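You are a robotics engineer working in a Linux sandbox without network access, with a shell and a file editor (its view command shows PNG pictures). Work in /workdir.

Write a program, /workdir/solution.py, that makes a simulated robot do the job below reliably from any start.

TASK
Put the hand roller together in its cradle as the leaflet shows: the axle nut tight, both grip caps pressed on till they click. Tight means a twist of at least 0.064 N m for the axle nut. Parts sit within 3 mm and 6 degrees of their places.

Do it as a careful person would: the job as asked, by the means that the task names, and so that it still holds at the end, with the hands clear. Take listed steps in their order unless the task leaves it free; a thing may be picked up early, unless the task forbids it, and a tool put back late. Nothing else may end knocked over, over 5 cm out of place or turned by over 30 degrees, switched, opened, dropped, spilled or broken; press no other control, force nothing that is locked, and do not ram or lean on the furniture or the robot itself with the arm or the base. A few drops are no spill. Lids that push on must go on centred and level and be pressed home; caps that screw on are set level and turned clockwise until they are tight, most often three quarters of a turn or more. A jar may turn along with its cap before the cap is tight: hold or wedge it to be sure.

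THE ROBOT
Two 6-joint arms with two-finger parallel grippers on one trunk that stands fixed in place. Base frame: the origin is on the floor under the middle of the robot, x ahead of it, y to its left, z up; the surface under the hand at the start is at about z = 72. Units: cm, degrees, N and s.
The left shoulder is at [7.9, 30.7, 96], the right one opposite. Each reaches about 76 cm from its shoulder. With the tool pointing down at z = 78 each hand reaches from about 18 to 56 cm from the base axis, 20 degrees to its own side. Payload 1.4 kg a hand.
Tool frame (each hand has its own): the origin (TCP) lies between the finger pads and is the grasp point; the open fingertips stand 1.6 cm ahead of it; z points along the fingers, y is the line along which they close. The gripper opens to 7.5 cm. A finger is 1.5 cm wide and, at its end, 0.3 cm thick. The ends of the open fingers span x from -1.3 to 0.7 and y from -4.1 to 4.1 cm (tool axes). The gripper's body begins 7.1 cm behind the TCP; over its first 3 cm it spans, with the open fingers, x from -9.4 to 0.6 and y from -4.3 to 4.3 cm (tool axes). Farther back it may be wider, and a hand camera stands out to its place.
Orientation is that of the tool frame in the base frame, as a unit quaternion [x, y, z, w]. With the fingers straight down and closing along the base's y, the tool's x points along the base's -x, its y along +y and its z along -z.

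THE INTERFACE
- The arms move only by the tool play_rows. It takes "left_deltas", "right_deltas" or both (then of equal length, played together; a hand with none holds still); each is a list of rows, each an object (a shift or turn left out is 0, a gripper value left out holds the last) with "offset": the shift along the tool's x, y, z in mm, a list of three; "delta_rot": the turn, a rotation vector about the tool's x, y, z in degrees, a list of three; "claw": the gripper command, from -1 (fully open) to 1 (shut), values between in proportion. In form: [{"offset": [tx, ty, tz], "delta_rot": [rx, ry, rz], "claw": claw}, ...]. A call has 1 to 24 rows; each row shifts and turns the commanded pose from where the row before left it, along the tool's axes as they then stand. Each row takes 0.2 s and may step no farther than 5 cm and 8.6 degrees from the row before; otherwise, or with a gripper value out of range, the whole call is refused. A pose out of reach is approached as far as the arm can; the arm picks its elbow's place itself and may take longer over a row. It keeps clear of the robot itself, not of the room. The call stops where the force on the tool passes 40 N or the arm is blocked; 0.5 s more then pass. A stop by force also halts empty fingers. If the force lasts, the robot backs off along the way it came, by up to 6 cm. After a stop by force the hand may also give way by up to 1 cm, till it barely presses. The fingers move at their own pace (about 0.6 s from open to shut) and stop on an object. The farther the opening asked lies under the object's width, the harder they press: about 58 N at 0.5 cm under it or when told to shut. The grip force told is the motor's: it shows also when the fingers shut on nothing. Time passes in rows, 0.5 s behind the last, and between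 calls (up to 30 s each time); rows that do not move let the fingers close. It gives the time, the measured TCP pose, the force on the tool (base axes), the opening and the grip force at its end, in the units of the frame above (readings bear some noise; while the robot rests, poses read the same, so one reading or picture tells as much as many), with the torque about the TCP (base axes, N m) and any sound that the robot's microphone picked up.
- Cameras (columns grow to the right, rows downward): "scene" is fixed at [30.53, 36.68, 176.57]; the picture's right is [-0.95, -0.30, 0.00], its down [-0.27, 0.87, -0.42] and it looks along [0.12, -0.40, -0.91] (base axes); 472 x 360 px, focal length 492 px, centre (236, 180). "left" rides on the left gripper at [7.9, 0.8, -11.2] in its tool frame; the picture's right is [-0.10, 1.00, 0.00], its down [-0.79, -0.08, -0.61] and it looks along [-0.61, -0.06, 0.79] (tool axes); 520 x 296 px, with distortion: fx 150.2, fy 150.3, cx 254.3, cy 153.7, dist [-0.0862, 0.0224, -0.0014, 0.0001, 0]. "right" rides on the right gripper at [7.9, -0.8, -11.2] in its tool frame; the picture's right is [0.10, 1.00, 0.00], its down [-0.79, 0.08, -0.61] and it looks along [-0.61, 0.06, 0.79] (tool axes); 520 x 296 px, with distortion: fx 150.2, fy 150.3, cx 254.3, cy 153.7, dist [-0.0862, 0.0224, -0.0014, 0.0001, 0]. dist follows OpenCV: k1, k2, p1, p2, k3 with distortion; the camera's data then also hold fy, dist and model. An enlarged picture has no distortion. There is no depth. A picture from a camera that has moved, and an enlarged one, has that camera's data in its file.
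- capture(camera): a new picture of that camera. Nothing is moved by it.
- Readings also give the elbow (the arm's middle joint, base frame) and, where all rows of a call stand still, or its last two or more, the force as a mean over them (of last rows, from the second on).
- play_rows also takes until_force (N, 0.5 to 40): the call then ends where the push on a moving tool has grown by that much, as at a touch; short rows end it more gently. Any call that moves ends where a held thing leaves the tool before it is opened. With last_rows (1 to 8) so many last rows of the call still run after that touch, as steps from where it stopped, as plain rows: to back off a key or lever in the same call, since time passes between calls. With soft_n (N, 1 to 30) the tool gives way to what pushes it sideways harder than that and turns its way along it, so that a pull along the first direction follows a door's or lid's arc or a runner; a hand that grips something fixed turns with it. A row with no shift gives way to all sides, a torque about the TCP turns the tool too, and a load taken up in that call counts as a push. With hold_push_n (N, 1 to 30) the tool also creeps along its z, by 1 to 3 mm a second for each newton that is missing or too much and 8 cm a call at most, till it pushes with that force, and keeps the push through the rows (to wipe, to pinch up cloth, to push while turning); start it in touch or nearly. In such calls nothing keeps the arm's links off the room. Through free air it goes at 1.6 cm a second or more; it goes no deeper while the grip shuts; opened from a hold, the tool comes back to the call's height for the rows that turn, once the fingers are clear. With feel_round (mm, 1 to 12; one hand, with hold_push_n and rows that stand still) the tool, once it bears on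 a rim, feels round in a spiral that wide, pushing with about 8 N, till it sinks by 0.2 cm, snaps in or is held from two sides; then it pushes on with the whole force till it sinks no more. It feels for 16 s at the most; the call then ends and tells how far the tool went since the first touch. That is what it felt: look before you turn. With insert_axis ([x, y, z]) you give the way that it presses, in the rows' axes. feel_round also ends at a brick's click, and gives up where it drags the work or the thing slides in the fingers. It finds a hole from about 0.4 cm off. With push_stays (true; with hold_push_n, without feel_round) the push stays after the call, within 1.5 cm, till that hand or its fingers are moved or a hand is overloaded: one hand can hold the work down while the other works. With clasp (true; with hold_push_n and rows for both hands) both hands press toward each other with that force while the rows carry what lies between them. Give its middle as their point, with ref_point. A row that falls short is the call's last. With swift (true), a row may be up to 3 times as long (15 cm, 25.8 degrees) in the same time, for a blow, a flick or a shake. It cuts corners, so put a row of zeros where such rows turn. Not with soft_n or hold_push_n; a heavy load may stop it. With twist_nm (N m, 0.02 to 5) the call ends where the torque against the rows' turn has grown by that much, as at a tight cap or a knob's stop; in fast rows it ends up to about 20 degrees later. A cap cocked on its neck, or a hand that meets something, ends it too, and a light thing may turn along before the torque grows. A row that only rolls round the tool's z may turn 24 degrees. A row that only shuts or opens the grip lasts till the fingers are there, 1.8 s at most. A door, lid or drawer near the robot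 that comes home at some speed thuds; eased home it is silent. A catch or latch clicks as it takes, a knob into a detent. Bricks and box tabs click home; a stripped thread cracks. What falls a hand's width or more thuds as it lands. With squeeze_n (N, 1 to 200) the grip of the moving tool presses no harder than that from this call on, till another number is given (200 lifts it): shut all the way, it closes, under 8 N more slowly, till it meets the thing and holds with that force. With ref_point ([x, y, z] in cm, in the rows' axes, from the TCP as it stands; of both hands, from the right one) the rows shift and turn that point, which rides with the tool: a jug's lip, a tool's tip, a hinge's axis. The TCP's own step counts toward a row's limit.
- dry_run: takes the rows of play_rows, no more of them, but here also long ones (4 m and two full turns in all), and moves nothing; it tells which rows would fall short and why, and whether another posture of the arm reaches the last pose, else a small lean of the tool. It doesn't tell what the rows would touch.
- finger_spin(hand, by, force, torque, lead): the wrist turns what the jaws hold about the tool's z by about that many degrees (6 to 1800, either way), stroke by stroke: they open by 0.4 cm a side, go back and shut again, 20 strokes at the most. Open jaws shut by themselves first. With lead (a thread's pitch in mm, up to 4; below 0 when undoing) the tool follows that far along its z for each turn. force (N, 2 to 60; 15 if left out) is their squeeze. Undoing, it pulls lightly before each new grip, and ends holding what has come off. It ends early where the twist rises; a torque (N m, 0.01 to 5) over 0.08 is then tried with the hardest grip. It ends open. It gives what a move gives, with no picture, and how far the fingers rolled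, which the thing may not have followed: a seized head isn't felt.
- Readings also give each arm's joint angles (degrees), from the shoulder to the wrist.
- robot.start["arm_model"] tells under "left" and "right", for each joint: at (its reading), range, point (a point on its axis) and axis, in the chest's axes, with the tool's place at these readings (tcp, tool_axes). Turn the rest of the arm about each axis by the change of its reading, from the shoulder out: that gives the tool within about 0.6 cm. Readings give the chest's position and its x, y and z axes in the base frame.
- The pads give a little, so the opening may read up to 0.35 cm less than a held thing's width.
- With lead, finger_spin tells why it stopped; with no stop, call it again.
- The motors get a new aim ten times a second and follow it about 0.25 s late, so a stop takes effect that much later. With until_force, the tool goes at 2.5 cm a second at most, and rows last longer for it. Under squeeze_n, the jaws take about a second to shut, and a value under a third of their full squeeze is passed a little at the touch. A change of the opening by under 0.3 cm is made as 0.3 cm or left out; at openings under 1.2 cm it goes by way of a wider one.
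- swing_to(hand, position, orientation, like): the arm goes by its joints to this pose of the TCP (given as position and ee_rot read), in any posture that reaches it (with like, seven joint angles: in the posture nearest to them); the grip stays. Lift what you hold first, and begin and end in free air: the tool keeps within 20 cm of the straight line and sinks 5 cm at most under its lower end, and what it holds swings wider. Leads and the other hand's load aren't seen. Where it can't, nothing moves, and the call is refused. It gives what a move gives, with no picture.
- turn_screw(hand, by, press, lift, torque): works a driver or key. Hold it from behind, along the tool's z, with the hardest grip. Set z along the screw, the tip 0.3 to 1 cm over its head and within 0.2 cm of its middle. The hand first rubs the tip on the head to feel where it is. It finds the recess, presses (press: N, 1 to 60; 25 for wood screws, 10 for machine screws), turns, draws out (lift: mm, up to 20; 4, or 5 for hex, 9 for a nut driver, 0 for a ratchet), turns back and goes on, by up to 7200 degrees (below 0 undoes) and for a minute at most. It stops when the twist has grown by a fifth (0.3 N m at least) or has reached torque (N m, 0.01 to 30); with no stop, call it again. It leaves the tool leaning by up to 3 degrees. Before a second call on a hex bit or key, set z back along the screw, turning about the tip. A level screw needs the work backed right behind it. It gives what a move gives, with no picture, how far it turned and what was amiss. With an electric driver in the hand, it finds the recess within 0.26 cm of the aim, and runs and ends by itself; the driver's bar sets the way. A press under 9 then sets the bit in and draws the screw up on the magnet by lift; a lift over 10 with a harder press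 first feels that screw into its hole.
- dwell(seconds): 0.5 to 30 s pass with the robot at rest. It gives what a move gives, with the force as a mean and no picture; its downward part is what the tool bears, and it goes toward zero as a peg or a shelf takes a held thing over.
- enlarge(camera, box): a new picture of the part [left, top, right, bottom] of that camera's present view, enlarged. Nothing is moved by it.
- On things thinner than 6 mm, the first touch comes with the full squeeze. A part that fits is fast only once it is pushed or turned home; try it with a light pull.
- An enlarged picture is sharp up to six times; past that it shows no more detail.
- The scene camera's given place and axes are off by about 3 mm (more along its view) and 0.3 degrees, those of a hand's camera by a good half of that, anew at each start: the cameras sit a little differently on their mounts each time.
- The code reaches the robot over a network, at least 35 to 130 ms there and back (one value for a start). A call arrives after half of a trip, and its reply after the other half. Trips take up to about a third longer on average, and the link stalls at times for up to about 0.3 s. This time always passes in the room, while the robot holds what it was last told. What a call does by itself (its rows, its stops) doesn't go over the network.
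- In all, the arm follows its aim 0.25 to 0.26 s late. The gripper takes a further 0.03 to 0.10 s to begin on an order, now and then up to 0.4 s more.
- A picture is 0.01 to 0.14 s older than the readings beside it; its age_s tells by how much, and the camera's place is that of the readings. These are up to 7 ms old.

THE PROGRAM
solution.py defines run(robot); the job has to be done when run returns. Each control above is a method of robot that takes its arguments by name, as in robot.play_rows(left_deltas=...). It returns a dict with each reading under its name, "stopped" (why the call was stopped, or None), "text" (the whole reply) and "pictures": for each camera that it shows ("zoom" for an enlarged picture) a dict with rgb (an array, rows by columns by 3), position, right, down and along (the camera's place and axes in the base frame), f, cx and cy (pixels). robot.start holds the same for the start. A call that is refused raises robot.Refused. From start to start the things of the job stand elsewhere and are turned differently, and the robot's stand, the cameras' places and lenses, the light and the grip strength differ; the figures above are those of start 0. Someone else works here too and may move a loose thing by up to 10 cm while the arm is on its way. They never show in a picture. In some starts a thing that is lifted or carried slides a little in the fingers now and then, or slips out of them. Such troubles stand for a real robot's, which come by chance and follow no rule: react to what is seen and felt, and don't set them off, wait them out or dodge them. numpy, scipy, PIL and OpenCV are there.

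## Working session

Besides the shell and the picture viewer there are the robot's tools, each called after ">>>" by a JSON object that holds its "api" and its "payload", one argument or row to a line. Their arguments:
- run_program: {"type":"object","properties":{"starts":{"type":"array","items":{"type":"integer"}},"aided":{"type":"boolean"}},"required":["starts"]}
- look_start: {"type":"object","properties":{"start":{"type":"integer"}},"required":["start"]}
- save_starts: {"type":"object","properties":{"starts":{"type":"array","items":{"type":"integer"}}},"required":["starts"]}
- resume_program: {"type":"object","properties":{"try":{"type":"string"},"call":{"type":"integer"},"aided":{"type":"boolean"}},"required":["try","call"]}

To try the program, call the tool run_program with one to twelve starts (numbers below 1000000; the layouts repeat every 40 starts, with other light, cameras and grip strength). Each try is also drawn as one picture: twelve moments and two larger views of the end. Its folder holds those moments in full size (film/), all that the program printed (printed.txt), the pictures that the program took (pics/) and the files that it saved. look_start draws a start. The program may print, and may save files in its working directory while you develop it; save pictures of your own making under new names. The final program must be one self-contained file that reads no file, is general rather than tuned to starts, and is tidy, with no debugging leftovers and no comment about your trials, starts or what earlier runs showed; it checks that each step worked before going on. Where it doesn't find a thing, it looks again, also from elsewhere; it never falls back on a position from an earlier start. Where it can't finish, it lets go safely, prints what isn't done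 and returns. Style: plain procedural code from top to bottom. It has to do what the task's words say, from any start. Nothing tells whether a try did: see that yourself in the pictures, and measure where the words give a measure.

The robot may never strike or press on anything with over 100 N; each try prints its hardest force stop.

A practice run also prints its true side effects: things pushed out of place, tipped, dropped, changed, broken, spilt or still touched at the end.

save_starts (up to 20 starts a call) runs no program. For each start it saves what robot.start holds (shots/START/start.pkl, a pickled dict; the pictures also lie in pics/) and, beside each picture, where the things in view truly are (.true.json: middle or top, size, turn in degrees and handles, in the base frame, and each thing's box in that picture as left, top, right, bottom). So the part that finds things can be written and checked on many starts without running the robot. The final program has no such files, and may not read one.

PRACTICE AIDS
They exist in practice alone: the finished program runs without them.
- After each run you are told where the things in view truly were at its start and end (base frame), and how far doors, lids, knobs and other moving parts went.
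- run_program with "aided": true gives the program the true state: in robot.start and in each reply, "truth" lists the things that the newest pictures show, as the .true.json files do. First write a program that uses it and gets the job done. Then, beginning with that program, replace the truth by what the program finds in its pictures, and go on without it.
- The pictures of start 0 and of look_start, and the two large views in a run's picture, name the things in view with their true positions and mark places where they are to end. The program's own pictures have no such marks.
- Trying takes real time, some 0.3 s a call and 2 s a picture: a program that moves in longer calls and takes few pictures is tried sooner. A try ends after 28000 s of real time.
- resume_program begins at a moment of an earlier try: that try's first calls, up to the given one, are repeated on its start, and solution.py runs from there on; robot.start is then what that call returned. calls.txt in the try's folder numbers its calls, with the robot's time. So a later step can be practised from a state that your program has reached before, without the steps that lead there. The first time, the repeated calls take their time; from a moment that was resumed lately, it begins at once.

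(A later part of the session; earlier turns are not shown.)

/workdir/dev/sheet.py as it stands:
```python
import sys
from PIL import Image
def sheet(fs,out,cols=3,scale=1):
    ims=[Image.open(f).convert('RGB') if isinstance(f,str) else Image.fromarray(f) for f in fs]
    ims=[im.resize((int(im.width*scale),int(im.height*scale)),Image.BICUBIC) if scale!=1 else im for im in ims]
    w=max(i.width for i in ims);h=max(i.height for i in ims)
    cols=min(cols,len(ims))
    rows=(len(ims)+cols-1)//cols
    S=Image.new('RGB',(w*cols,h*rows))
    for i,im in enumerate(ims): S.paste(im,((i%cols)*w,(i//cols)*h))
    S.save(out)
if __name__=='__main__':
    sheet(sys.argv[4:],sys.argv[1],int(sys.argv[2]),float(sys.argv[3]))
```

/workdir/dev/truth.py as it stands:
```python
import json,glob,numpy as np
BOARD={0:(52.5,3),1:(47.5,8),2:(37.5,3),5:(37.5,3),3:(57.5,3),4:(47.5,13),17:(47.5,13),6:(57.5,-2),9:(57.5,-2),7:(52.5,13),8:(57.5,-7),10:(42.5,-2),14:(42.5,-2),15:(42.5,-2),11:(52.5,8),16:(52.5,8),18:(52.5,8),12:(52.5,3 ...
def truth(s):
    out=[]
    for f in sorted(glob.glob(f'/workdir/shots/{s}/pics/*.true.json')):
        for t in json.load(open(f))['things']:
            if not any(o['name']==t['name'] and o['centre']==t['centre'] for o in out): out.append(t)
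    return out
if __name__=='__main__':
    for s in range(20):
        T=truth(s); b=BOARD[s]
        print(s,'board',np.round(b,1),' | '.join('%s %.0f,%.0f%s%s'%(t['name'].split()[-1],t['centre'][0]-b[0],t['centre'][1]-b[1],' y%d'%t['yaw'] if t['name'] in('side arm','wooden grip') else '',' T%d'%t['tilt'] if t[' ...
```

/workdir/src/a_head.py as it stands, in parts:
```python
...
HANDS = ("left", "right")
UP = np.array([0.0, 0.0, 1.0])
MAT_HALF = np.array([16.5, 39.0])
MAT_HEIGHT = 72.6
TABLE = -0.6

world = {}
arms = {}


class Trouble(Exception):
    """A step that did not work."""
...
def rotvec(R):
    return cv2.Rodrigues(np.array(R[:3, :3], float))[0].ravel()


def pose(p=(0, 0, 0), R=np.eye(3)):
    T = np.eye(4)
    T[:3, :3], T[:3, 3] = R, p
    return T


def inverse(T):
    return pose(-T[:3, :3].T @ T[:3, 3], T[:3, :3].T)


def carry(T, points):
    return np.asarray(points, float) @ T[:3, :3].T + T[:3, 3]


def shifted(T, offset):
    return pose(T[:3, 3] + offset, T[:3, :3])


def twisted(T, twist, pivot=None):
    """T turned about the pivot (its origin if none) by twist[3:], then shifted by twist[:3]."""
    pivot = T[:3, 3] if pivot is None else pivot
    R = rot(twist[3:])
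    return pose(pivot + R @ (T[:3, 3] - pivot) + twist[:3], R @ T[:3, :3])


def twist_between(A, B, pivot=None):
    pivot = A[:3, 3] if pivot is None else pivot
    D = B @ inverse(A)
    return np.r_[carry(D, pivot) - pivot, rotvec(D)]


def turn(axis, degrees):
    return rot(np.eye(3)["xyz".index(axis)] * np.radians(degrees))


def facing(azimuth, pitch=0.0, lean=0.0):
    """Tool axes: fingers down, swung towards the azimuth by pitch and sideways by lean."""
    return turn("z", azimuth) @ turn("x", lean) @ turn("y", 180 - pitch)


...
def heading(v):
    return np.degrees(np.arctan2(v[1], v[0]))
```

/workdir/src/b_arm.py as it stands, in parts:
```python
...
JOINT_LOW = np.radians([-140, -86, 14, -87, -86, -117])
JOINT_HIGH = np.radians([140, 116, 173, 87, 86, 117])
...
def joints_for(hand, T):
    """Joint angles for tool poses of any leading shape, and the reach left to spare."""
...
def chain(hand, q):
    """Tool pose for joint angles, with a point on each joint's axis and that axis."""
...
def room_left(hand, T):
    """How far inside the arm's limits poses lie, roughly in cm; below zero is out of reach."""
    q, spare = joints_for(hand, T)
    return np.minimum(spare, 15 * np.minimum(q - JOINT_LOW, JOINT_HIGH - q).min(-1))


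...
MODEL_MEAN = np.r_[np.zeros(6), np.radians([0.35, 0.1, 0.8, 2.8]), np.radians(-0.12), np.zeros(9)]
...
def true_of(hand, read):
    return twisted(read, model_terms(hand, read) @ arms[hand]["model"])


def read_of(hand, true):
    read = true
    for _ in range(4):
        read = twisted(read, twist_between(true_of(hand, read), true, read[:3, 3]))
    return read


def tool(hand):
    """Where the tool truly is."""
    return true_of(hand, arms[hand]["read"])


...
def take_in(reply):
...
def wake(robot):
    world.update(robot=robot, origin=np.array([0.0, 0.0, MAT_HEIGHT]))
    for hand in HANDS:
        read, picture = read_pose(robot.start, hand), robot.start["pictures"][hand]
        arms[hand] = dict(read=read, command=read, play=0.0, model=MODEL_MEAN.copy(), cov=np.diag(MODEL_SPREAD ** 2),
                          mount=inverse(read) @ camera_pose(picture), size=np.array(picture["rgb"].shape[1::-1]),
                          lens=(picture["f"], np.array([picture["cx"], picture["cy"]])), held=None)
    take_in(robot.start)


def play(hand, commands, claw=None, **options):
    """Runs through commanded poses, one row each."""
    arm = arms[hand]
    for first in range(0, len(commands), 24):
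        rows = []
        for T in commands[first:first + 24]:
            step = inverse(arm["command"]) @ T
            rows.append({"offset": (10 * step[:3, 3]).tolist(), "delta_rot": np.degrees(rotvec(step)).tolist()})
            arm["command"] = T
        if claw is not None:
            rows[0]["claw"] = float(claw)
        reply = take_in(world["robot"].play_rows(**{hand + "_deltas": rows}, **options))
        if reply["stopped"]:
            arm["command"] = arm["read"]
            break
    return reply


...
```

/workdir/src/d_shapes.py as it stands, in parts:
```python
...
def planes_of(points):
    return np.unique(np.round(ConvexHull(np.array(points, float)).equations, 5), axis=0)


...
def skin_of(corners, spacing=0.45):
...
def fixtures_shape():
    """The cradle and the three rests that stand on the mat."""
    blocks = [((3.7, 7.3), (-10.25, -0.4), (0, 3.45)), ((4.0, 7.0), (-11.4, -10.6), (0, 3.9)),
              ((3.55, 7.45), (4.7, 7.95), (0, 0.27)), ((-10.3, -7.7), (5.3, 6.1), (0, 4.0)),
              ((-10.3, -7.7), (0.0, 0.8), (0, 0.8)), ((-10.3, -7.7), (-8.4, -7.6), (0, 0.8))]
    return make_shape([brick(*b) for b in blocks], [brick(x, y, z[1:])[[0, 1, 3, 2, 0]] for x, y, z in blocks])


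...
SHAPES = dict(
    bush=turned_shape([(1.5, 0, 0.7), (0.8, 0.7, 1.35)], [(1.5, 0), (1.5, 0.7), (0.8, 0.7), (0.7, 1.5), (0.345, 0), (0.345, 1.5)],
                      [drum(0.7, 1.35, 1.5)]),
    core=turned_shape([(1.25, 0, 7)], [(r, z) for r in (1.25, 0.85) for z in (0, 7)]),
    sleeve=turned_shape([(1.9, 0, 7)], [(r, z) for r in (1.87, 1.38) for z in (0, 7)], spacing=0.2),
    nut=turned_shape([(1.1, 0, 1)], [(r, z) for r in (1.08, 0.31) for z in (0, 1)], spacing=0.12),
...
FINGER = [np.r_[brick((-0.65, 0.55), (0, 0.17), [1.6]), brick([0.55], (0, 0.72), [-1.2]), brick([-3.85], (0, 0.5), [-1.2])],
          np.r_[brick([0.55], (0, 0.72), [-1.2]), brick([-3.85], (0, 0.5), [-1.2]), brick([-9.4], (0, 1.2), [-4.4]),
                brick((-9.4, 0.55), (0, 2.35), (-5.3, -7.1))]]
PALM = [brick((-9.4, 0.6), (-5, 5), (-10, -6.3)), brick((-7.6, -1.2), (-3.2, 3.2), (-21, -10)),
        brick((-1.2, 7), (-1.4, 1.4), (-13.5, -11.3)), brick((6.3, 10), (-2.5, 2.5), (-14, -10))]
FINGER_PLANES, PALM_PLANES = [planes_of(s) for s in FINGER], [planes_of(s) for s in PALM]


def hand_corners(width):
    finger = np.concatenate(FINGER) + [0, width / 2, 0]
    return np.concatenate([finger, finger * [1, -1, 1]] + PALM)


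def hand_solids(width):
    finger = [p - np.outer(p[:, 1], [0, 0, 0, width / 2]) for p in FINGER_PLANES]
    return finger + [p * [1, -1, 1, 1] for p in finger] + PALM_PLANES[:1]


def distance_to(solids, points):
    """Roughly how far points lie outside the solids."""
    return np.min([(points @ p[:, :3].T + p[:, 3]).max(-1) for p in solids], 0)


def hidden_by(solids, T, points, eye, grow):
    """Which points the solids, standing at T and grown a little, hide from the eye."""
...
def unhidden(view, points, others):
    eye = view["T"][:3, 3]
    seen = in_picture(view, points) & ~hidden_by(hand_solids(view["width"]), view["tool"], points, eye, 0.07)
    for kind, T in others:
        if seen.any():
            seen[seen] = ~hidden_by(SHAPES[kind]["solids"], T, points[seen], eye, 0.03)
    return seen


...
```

View /workdir/pics/a.png

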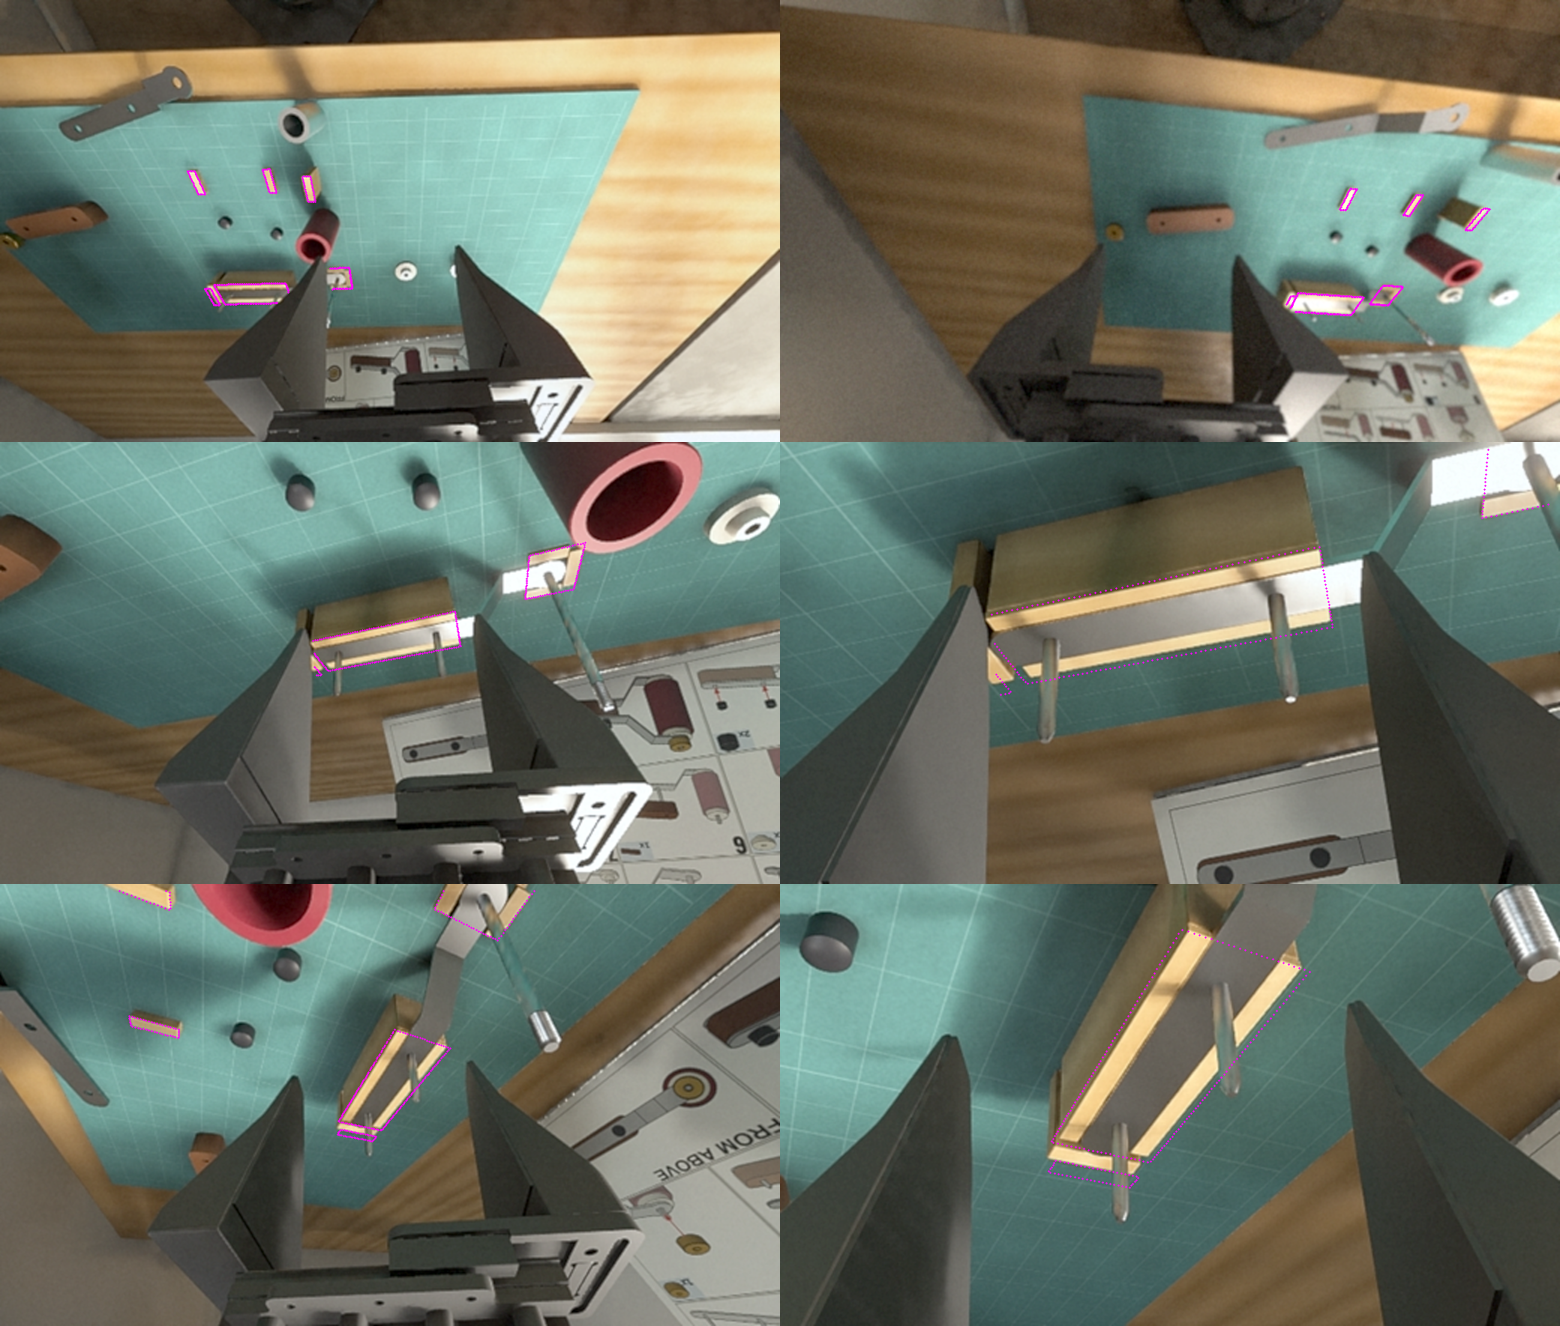

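```bash
cd /workdir; python3 - <<'E'
p='src/d_shapes.py'; s=open(p).read()
s=s.replace("((3.7, 7.3), (-10.25, -0.4), (0, 3.45)), ((4.0, 7.0), (-11.4, -10.6), (0, 3.9))","((3.85, 7.15), (-10.25, -0.4), (0, 3.45)), ((4.0, 7.0), (-11.3, -10.55), (0, 3.7))")
s=s.replace("return finger + [p * [1, -1, 1, 1] for p in finger] + PALM_PLANES[:1]","return finger + [p * [1, -1, 1, 1] for p in finger] + PALM_PLANES")
s=s.replace('~hidden_by(hand_solids(view["width"]), view','~hidden_by(hand_solids(view["width"])[:5], view')
s=s.replace('''def hand_corners(width):
    finger = np.concatenate(FINGER) + [0, width / 2, 0]
    return np.concatenate([finger, finger * [1, -1, 1]] + PALM)''','''def hand_points(width):
    finger = np.concatenate(FINGER) + [0, width / 2, 0]
    return np.concatenate([finger, finger * [1, -1, 1], PALM_POINTS])''')
s=s.replace('''[planes_of(s) for s in PALM]
''','''[planes_of(s) for s in PALM]
PALM_POINTS = np.concatenate(PALM + [skin_of(s, 3.5) for s in PALM])
''')
open(p,'w').write(s)
p='src/a_head.py'; s=open(p).read()
s=s.replace("world = {}\narms = {}\n","world = {}\narms = {}\nthings = {}\n")
open(p,'w').write(s)
p='src/b_arm.py'; s=open(p).read()
s=s.replace("dict(read=read, command=read, play","dict(read=read, play")
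i=s.index("def play(")
s=s[:i]+'''def play(hand, path, claw=None, **options):
    """Runs through poses as the arm reads them, one row each, starting from its present reading."""
    last = arms[hand]["read"]
    for first in range(0, len(path), 24):
        rows = []
        for T in path[first:first + 24]:
            step, last = inverse(last) @ T, T
            rows.append({"offset": (10 * step[:3, 3]).tolist(), "delta_rot": np.degrees(rotvec(step)).tolist()})
        if claw is not None:
            rows[0]["claw"] = float(claw)
        reply = take_in(world["robot"].play_rows(**{hand + "_deltas": rows}, **options))
        if reply["stopped"]:
            break
    return reply


def line(A, B, step=2.0, degrees=6.0):
    twist = twist_between(A, B)
    n = int(np.ceil(max(np.linalg.norm(twist[:3]) / step, np.degrees(np.linalg.norm(twist[3:])) / degrees, 1)))
    return [twisted(A, twist * k / n) for k in range(1, n + 1)]


def sweep(hand, A, B):
    """The way from A to B by the joints, in steps that one row may take."""
    qa, qb = joints_for(hand, A)[0], joints_for(hand, B)[0]
    fine = [chain(hand, qa + (qb - qa) * s)[0] for s in np.linspace(0, 1, 9)]
    pace = max(max(np.linalg.norm(t[:3]) / 2.5, np.degrees(np.linalg.norm(t[3:])) / 7)
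               for t in map(twist_between, fine, fine[1:]))
    n = int(np.ceil(max(8 * pace, 1)))
    return [chain(hand, qa + (qb - qa) * k / n)[0] for k in range(1, n + 1)]


def within_limits(hand, q):
    return chain(hand, np.clip(q, JOINT_LOW + 0.05, JOINT_HIGH - 0.03))[0]
'''
open(p,'w').write(s)
E
sed -i 's/hand_corners/hand_points/' dev/lib.py
cat > src/e_move.py <<'E'
# ---------------------------------------------------------------- keeping clear of things

BODY_MIDDLE, BODY_HALF = np.array([0.0, 0.0, 82.2]), np.array([16.9, 43.7, 4.6])
ABOVE_LOOSE_THINGS = 8.5


def obstacles(*but):
    return np.concatenate([carry(t["T"], SHAPES[t["kind"]]["skin"]) for name, t in things.items() if name not in but])


def free_space(points):
    """How far a set of points stays from the table, the mat, the robot's body and the leaflet."""
    x, z = points[..., 0], points[..., 2]
    mat = np.maximum(z, (np.abs(points[..., :2]) - MAT_HALF).max(-1))
    body = (np.abs(points + world["origin"] - BODY_MIDDLE) - BODY_HALF).max(-1)
    return np.min([z - TABLE, mat, body, 18.5 + 0.35 * z - x], 0).min(-1)


def gap_to(solids, T, points, middle, half):
    local = carry(inverse(T), points)
    local = local[(np.abs(local - middle) < half + 3).all(1)]
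    return distance_to(solids, local).min() if len(local) else 3.0


def part_gap(kind, T, points):
    shape = SHAPES[kind]
    return gap_to(shape["solids"], T, points, shape["middle"], np.ptp(shape["corners"], axis=0) / 2)


def hand_gap(T, width, points):
    return min(free_space(carry(T, hand_points(width))),
               gap_to(hand_solids(width), T, points, [0, 0, -9.5], np.array([10, 6, 11.5])))


def body_points(hand):
    """The hand and its load, in the tool's frame."""
    arm = arms[hand]
    load = [carry(arm["hold"], SHAPES[things[arm["held"]]["kind"]]["corners"])] if arm["held"] else []
    return np.concatenate([hand_points(arm["width"])] + load)


def clearance(hand, T, points):
    arm = arms[hand]
    gap = min(hand_gap(T, arm["width"], points), free_space(carry(T, body_points(hand))))
    return min(gap, part_gap(things[arm["held"]]["kind"], T @ arm["hold"], points)) if arm["held"] else gap


# ---------------------------------------------------------------- ways through free air

def raised(hand, T, height):
    """The nearest pose in reach at which hand and load are above a height."""
    rise = max(height - carry(T, body_points(hand))[:, 2].min(), 0)
    return within_limits(hand, joints_for(hand, shifted(T, rise * UP))[0])


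def detours(hand, start, goal):
    if np.linalg.norm((goal - start)[:2, 3]) < 9:
        yield []
    for height in ABOVE_LOOSE_THINGS + np.array([0.5, 2.5, 4.5, 7, 10, 14]):
        ends = [raised(hand, T, height) for T in (start, goal)]
        yield ends
        yield [ends[0], raised(hand, within_limits(hand, np.mean([joints_for(hand, T)[0] for T in ends], 0)), height + 2), ends[1]]
    yield []
    for _ in range(150):
        ends = [shifted(T, world["dice"].uniform([-4, -5, 0], [8, 5, 14])) for T in (start, goal)]
        yield [within_limits(hand, joints_for(hand, T)[0] + world["dice"].normal(0, 0.1, 6)) for T in ends]


def route(hand, goal):
    """A way to a pose that keeps clear of everything known, as readings."""
    points, start, goal = obstacles(arms[hand]["held"]), arms[hand]["read"], read_of(hand, goal)
    ends = [(T, clearance(hand, true_of(hand, T), points) - 0.25) for T in (start, goal)]

    def is_clear(T):
        margin = min([1.5] + [gap + 0.15 * np.linalg.norm((T - end)[:3, 3]) for end, gap in ends])
        return clearance(hand, true_of(hand, T), points) > margin

    for via in detours(hand, start, goal):
        stops, path = [start, *via, goal], []
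        for A, B in zip(stops, stops[1:]):
            leg = sweep(hand, A, B)
            if not all(map(is_clear, leg)):
                break
            path += leg + leg[-1:]
        else:
            return path
    raise Trouble("no free way for the %s hand" % hand)


def travel(hand, goal):
    for other in HANDS:
        if other != hand:
            park(other)
    arms[hand]["parked"] = False
    follow(hand, route(hand, goal))


def follow(hand, path):
    reply = play(hand, path)
    if reply["stopped"] or np.linalg.norm((arms[hand]["read"] - path[-1])[:3, 3]) > 3:
        raise Trouble("the %s hand did not get there (%s)" % (hand, reply["stopped"]))


def park(hand):
    if not arms[hand]["parked"]:
        side = 1 if hand == "left" else -1
        follow(hand, route(hand, pose(np.array([29, 41 * side, 97]) - world["origin"], facing(15 * side))))
        arms[hand]["parked"] = True


# ---------------------------------------------------------------- short, exact moves

def glide(hand, goal, step=0.8, **options):
    """Straight to a pose."""
    return play(hand, line(arms[hand]["read"], read_of(hand, goal), step, 4), **options)


def misses(hand, goal, points):
    """How far points of the tool lie from their places, sideways and in height."""
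    miss = carry(goal, points) - carry(tool(hand), points)
    return np.linalg.norm(miss[:, :2], axis=1).max(), np.abs(miss[:, 2]).max()


def nudge(hand, goal, points, down=0.0):
    """Takes back most of what the soft joints left of the way to a pose, and sinks a little."""
    now = tool(hand)
    pivot = carry(now, points).mean(0)
    return glide(hand, shifted(twisted(now, 0.7 * twist_between(now, goal, pivot), pivot), -down * UP))


def settle(hand, goal, points=np.zeros((1, 3)), sideways=0.06, height=0.1, tries=14):
    for _ in range(tries):
        if np.all(np.array(misses(hand, goal, points)) < (sideways, height)):
            return True
        nudge(hand, goal, points)
    return False


def rise(hand, by):
    goal = shifted(tool(hand), by * UP)
    goal = true_of(hand, within_limits(hand, joints_for(hand, read_of(hand, goal))[0])) if room_left(hand, read_of(hand, goal)) < 0 else goal
    for _ in range(3):
        glide(hand, goal)
        if goal[2, 3] - tool(hand)[2, 3] < 0.5:
            break


def open_to(hand, width):
    play(hand, [arms[hand]["read"]] * 3, claw=1 - 2 * min(width, 7.5) / 7.5, squeeze_n=200)


def shut(hand, squeeze):
    play(hand, [arms[hand]["read"]] * 6, claw=1, squeeze_n=squeeze)
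E
python3 - <<'E'
p='/workdir/src/b_arm.py'; s=open(p).read()
s=s.replace('origin=np.array([0.0, 0.0, MAT_HEIGHT]))','origin=np.array([0.0, 0.0, MAT_HEIGHT]), dice=np.random.default_rng(0))')
s=s.replace('held=None)','held=None, parked=True)')
open(p,'w').write(s)
E
cat > src/f_plan.py <<'E'
# ---------------------------------------------------------------- grasps
# A grasp is a pose of the tool in the part's frame.  Each kind of part has its
# grasps, their widths and likings, and the turns that leave the part unchanged.

FINGER_ROOM = 1.3


def about(point, R):
    return pose(point - R @ point, R)


def round_grasps(kind, width, low, high, reversible):
    """Pinches across a cylinder, at every pitch, that take in its near end."""
    poses, likings, long = [], [], high - low > 3
    for pitch in np.arange(-180, 180, 7.5):
        R = facing(0, pitch)
        sense = 1 if R[2, 2] < 1e-6 else -1
        pad = np.array([0.4 * np.sin(np.radians(pitch)) * abs(R[2, 2]) * sense, 0, 0.8 if long else 1.25])
        ahead = -(sense * (np.array([(-0.65, 0, 1.6), (0.55, 0, 1.6)]) - pad) @ R[2]).min()
        depth = (2.0 if long else high - low - 0.22) - ahead
        level = high - depth if sense > 0 else low + depth
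        if abs(R[2, 2]) < 0.5 and not long:
            level = (low + high) / 2
        poses.append(pose(level * UP - R @ pad, R))
        likings.append(-0.02 * min(abs(pitch), 180 - abs(pitch)))
    turns = [pose(R=turn("z", a)) for a in range(0, 360, 10)]
    turns += [T @ about(SHAPES[kind]["middle"], turn("x", 180)) for T in turns if reversible]
    return dict(poses=np.array(poses), widths=np.full(len(poses), width), likings=np.array(likings), turns=np.array(turns))


def bar_grasps(width, places, turns):
    """Pinches across a bar; a leaning pinch holds by friction alone and is the last choice."""
    poses, widths, likings = [], [], []
    for place, liking in places:
        for azimuth in (0, 180):
            for pitch in np.arange(-30, 46, 7.5):
                for lean in (0, -10, 10, -16, 16, -22, 22, -28, 28):
                    R = turn("x", lean) @ facing(azimuth, pitch)
                    poses.append(pose(np.array(place) - R @ [-0.1, 0, 0.9], R))
                    widths.append(width)
                    likings.append(liking - 0.02 * abs(pitch) - (4 + 0.3 * abs(lean)) * (lean != 0))
    return dict(poses=np.array(poses), widths=np.array(widths), likings=np.array(likings), turns=np.array(turns))


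GRASPS = dict(
    bush=round_grasps("bush", 3.0, 0, 0.7, False), core=round_grasps("core", 2.5, 0, 7, True),
    sleeve=round_grasps("sleeve", 3.8, 0, 7, True), nut=round_grasps("nut", 2.2, 0, 1, True),
    cap=round_grasps("cap", 1.4, 0, 1, False),
    grip=bar_grasps(2.6, [((x, 0, 1.35), -0.3 * abs(x)) for x in (0, -1.5, 1.5, -3, 3)],
                    [about(SHAPES["grip"]["middle"], R) for R in [np.eye(3)] + [turn(axis, 180) for axis in "xyz"]]),
    arm=bar_grasps(1.8, [((4.2, 0, 1.3), 0), ((3.8, 0, 1.95), -0.3), ((3.3, 0, 2.7), -1)], [np.eye(4)]))


def rate_grasps(hand, kind, T, lift, chosen):
    """Tool poses for the chosen grasps of a part at T under each of its turns, and the room that the arm has there."""
    grasps = GRASPS[kind]
    poses = T @ grasps["turns"][None] @ grasps["poses"][chosen, None]
    offset = read_of(hand, pose(T[:3, 3], facing(0)))[:3, 3] - T[:3, 3]
    room = np.minimum(*[room_left(hand, poses + pose(offset + z * UP, 0 * np.eye(3)) * [[1], [1], [1], [0]]) for z in (0, lift)])
    fits = room > 0
    points = np.einsum("nij,pj->npi", poses[fits][:, :3, :3], hand_points(grasps["widths"].max() + FINGER_ROOM))
    points += poses[fits][:, None, :3, 3]
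    fits[fits] = (free_space(points) > 0.12) & (free_space(points + lift * UP) > 0.12)
    return poses, np.where(fits, np.minimum(room, 3.5), -np.inf)


def usable(hand, T, width, lift, points):
    """Whether the tool can come straight down to a pose."""
    heights = np.arange(0, lift + 0.01, lift / 4)
    return (all(hand_gap(shifted(T, z * UP), width, points) > 0.12 + 0.1 * min(z, 3) for z in heights)
            and all(room_left(hand, read_of(hand, shifted(T, z * UP))) > 0.15 for z in (0, lift)))


def best_usable(hand, poses, rooms, width, lift, points):
    """The pose with the most room for both the arm and the hand."""
    found = []
    for k in np.argsort(-rooms)[:24]:
        if rooms[k] > 0 and usable(hand, poses[k], width, lift, points):
            q = joints_for(hand, poses[k])[0]
            gap = min(gap_to(hand_solids(width), poses[k], points, [0, 0, -9.5], np.array([10, 6, 11.5])), 1)
            found.append((rooms[k] + 2 * gap - 0.4 * np.abs(q[4:]).sum(), k))
    return poses[max(found)[1]] if found else None


def plan_carry(name, start, end, lift, hands=HANDS):
    """The best way to take a part from one pose to another with a single grasp, or None."""
    kind, points, options = things[name]["kind"], obstacles(name), []
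    grasps = GRASPS[kind]
    for hand in hands:
        picks, pick_rooms = rate_grasps(hand, kind, start, 3.0, np.arange(len(grasps["poses"])))
        chosen = np.nonzero(pick_rooms.max(1) > 0)[0]
        places, place_rooms = rate_grasps(hand, kind, end, lift, chosen)
        for n, k in enumerate(chosen):
            worth = 0.5 * pick_rooms[k].max() + place_rooms[n].max() + grasps["likings"][k]
            if np.isfinite(worth):
                options.append((worth, hand, k, picks[k], pick_rooms[k], places[n], place_rooms[n]))
    for worth, hand, k, picks, pick_rooms, places, place_rooms in sorted(options, key=lambda o: -o[0])[:60]:
        width = grasps["widths"][k]
        place = best_usable(hand, places, place_rooms, width + 0.8, lift, points)
        pick = None if place is None else best_usable(hand, picks, pick_rooms, width + FINGER_ROOM, 3.0, points)
        if pick is not None:
            grasp = grasps["poses"][k]
            return dict(hand=hand, worth=worth, width=width, grasp=grasp, start=pick @ inverse(grasp), end=place @ inverse(grasp))
    return None
E
cat > dev/sim.py <<'E'
from lib import *
from truth import truth,BOARD
def things_from(tr,origin):
    out={}; caps=0
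    for t in tr:
        k=t['name'].split()[-1]
        if k in('board','leaflet','frame'): continue
        R=turn('z',t['yaw'])@turn('x',t.get('tilt',0) if t.get('tilt',0)>45 else 0)
        name=k
        if k=='bush': name='upper bush' if t.get('tilt',0)>90 else 'lower bush'
        if k=='cap': name=('near cap','far cap')[caps]; caps+=1
        out[name]=dict(kind=k,T=pose(np.array(t['centre'])-origin-R@SHAPES[k]['middle'],R))
    return out
FRAME=pose([5.5,6,0],turn('z',-90))
SEAT={'lower bush':pose([0,0,.2]),'core':pose([0,0,.9]),'sleeve':pose([0,0,.9]),'upper bush':pose([0,0,8.6],turn('x',180)),'grip':pose([11.2,0,3.4]),'arm':pose([0,0,5.6]),'nut':pose([0,0,9.0]),'near cap':pose([7.8,0,5.8]),'far cap':pose([14.6,0,5.8])}
LIFT={'lower bush':9,'core':10.5,'sleeve':10.5,'upper bush':4.5,'grip':4.6,'arm':2.8,'nut':2.6,'near cap':2.4,'far cap':2.4}
def setup(s):
    world.update(origin=np.r_[BOARD[s],72.6],dice=np.random.default_rng(0))
    for h,sd in zip(HANDS,(1,-1)):
        arms[h]=dict(read=pose(np.array([29,41*sd,97])-world['origin'],facing(15*sd)),play=0,model=MODEL_MEAN.copy(),held=None,width=7.5,parked=True)
    things.clear(); things.update(things_from(truth(s),world['origin'])); things['frame']=dict(kind='frame',T=FRAME); things['fixtures']=dict(kind='fixtures',T=np.eye(4))
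def desc(T): 
    return 'dir %s x%.0f'%(T[:3,2],heading(-T[:3,0]))
if __name__=='__main__':
  for s in map(int,sys.argv[1:]):
    setup(s); print('start',s,BOARD[s])
    for n in SEAT:
        if n not in things: continue
        t=time.time(); end=shifted(FRAME@SEAT[n],[0,0,2.4 if n=='lower bush' else 0.05]); p=plan_carry(n,things[n]['T'],end,LIFT[n])
        print(' ',n,things[n]['T'][:2,3]+world['origin'][:2],'%.1fs'%(time.time()-t),p and (p['hand'],round(float(p['worth']),1),desc(p['start']@p['grasp']),desc(p['end']@p['grasp'])))
        things[n]['T']=FRAME@SEAT[n]
E
cd dev; export OMP_NUM_THREADS=1 OPENBLAS_NUM_THREADS=1; python3 sim.py 1 0 2 9
```

```text
start 1 (47.5, 8)
  lower bush [51.7 24.2] 0.2s ('left', 5.1, 'dir [-0.06 -0.12 -0.99] x64', 'dir [-0.   -0.13 -0.99] x90')
  core [32.5 14.5] 0.3s ('left', 4.8, 'dir [ 0.34 -0.17 -0.92] x-26', 'dir [ 0.36 -0.13 -0.92] x-20')
  sleeve [44.  13.7] 0.3s ('left', 4.8, 'dir [ 0.36 -0.14 -0.92] x-21', 'dir [ 0.36 -0.13 -0.92] x-20')
  upper bush [51. 32.] 0.2s ('left', 5.0, 'dir [-0.07  0.11 -0.99] x-60', 'dir [ 0.08  0.1  -0.99] x-130')
  grip [ 42.4 -18.8] 0.2s ('left', 4.0, 'dir [ 0.1  -0.6  -0.79] x-81', 'dir [ 0.   -0.61 -0.79] x-90')
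  arm [29.44  4.17] 0.1s ('left', 4.7, 'dir [ 0.12 -0.49 -0.87] x-76', 'dir [ 0.   -0.5  -0.87] x-90')
  nut [ 45.3 -28.3] 0.2s ('right', 4.2, 'dir [ 0.79 -0.   -0.61] x-0', 'dir [ 0.51  0.61 -0.61] x50')
  near cap [43.5  1.1] 0.2s ('left', 4.8, 'dir [ 0.23  0.31 -0.92] x-127', 'dir [ 0.29  0.25 -0.92] x-140')
  far cap [45.2  7.2] 0.4s ('left', 4.7, 'dir [ 0.44 -0.24 -0.87] x-29', 'dir [ 0.47 -0.17 -0.87] x-20')
start 0 (52.5, 3)
  lower bush [53.5  6. ] 0.2s ('left', 4.7, 'dir [ 0.47  0.18 -0.87] x21', 'dir [ 0.47 -0.17 -0.87] x-20')
  core [40.7 21.5] 0.3s ('left', 4.5, 'dir [ 0.59 -0.16 -0.79] x-15', 'dir [ 0.57 -0.21 -0.79] x-20')
  sleeve [47.7 -2.5] 0.3s ('left', 4.5, 'dir [ 0.49 -0.36 -0.79] x-36', 'dir [ 0.57 -0.21 -0.79] x-20')
  upper bush [56. 27.] 0.2s ('left', 4.7, 'dir [ 0.5   0.   -0.87] x0', 'dir [ 0.43 -0.25 -0.87] x-30')
  grip [ 50.3 -21.5] 0.1s ('right', 0.9, 'dir [ 0.23 -0.45 -0.87] x117', 'dir [ 0.    0.5  -0.87] x-90')
  arm [42.   16.56] 0.1s ('left', 0.3, 'dir [-0.32 -0.63 -0.71] x-117', 'dir [ 0.   -0.71 -0.71] x-90')
  nut [ 40.7 -32.5] 0.2s ('right', 4.2, 'dir [ 0.79 -0.07 -0.61] x-5', 'dir [ 0.51  0.61 -0.61] x50')
  near cap [ 40.9 -14.3] 0.3s ('left', 4.5, 'dir [ 0.4  -0.46 -0.79] x-49', 'dir [ 0.53 -0.3  -0.79] x-30')
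  far cap [ 48.6 -29.5] 0.2s ('right', 4.7, 'dir [ 0.5  -0.02 -0.87] x-2', 'dir [ 0.47  0.17 -0.87] x20')
start 2 (37.5, 3)
  lower bush [23.6 23.3] 0.3s ('left', 5.2, 'dir [ 0.  0. -1.] x69', 'dir [ 0. -0. -1.] x-30')
  core [27.6  1. ] 0.5s ('left', 5.2, 'dir [ 0. -0. -1.] x-58', 'dir [ 0.  0. -1.] x50')
  sleeve [26.1 15.2] 0.5s ('left', 5.2, 'dir [ 0. -0. -1.] x-39', 'dir [ 0.  0. -1.] x50')
  upper bush [41. 27.] 0.4s ('left', 5.2, 'dir [ 0.  0. -1.] x0', 'dir [ 0. -0. -1.] x-30')
  grip [35.7  8.9] 0.2s ('right', 5.1, 'dir [-0.1   0.08 -0.99] x143', 'dir [ 0.    0.13 -0.99] x90')
  arm [33.09 32.78] 0.1s ('left', 5.2, 'dir [ 0.  0. -1.] x35', 'dir [ 0. -0. -1.] x-90')
  nut [ 21.3 -12.4] 0.3s ('left', 4.8, 'dir [-0.37 -0.11 -0.92] x17', 'dir [ 0.13  0.36 -0.92] x-110')
  near cap [ 37.6 -11.6] 0.5s ('right', 5.2, 'dir [ 0. -0. -1.] x-4', 'dir [ 0. -0. -1.] x-50')
  far cap [ 35.9 -19.2] 0.4s ('right', 5.2, 'dir [ 0.  0. -1.] x15', 'dir [ 0.  0. -1.] x20')
start 9 (57.5, -2)
  lower bush [43.1 13.8] 0.2s ('left', 4.3, 'dir [ 0.51 -0.49 -0.71] x-44', 'dir [ 0.61 -0.35 -0.71] x-30')
  core [43.9  8.6] 0.3s ('left', 4.2, 'dir [ 0.71 -0.36 -0.61] x-27', 'dir [ 0.75 -0.27 -0.61] x-20')
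  sleeve [44.8 -1.1] 0.3s ('left', 4.2, 'dir [ 0.63 -0.48 -0.61] x-37', 'dir [ 0.75 -0.27 -0.61] x-20')
  upper bush [61. 22.] 0.1s ('left', 4.3, 'dir [ 0.7  -0.12 -0.71] x-10', 'dir [ 0.66 -0.24 -0.71] x-20')
  grip [ 58.7 -35.7] 0.1s None
  arm [55.83  4.04] 0.1s ('left', -7.9, 'dir [ 0.01 -0.76 -0.66] x-131', 'dir [ 0.26 -0.71 -0.66] x-111')
  nut [ 50.2 -37. ] 0.2s ('right', 4.2, 'dir [ 0.77 -0.18 -0.61] x-13', 'dir [ 0.69  0.4  -0.61] x30')
  near cap [ 43. -29.] 0.3s ('right', 4.3, 'dir [ 0.7   0.06 -0.71] x5', 'dir [ 0.61  0.35 -0.71] x30')
  far cap [ 46.5 -24.7] 0.2s ('right', 4.5, 'dir [ 0.6   0.08 -0.79] x8', 'dir [ 0.57  0.21 -0.79] x20')
```

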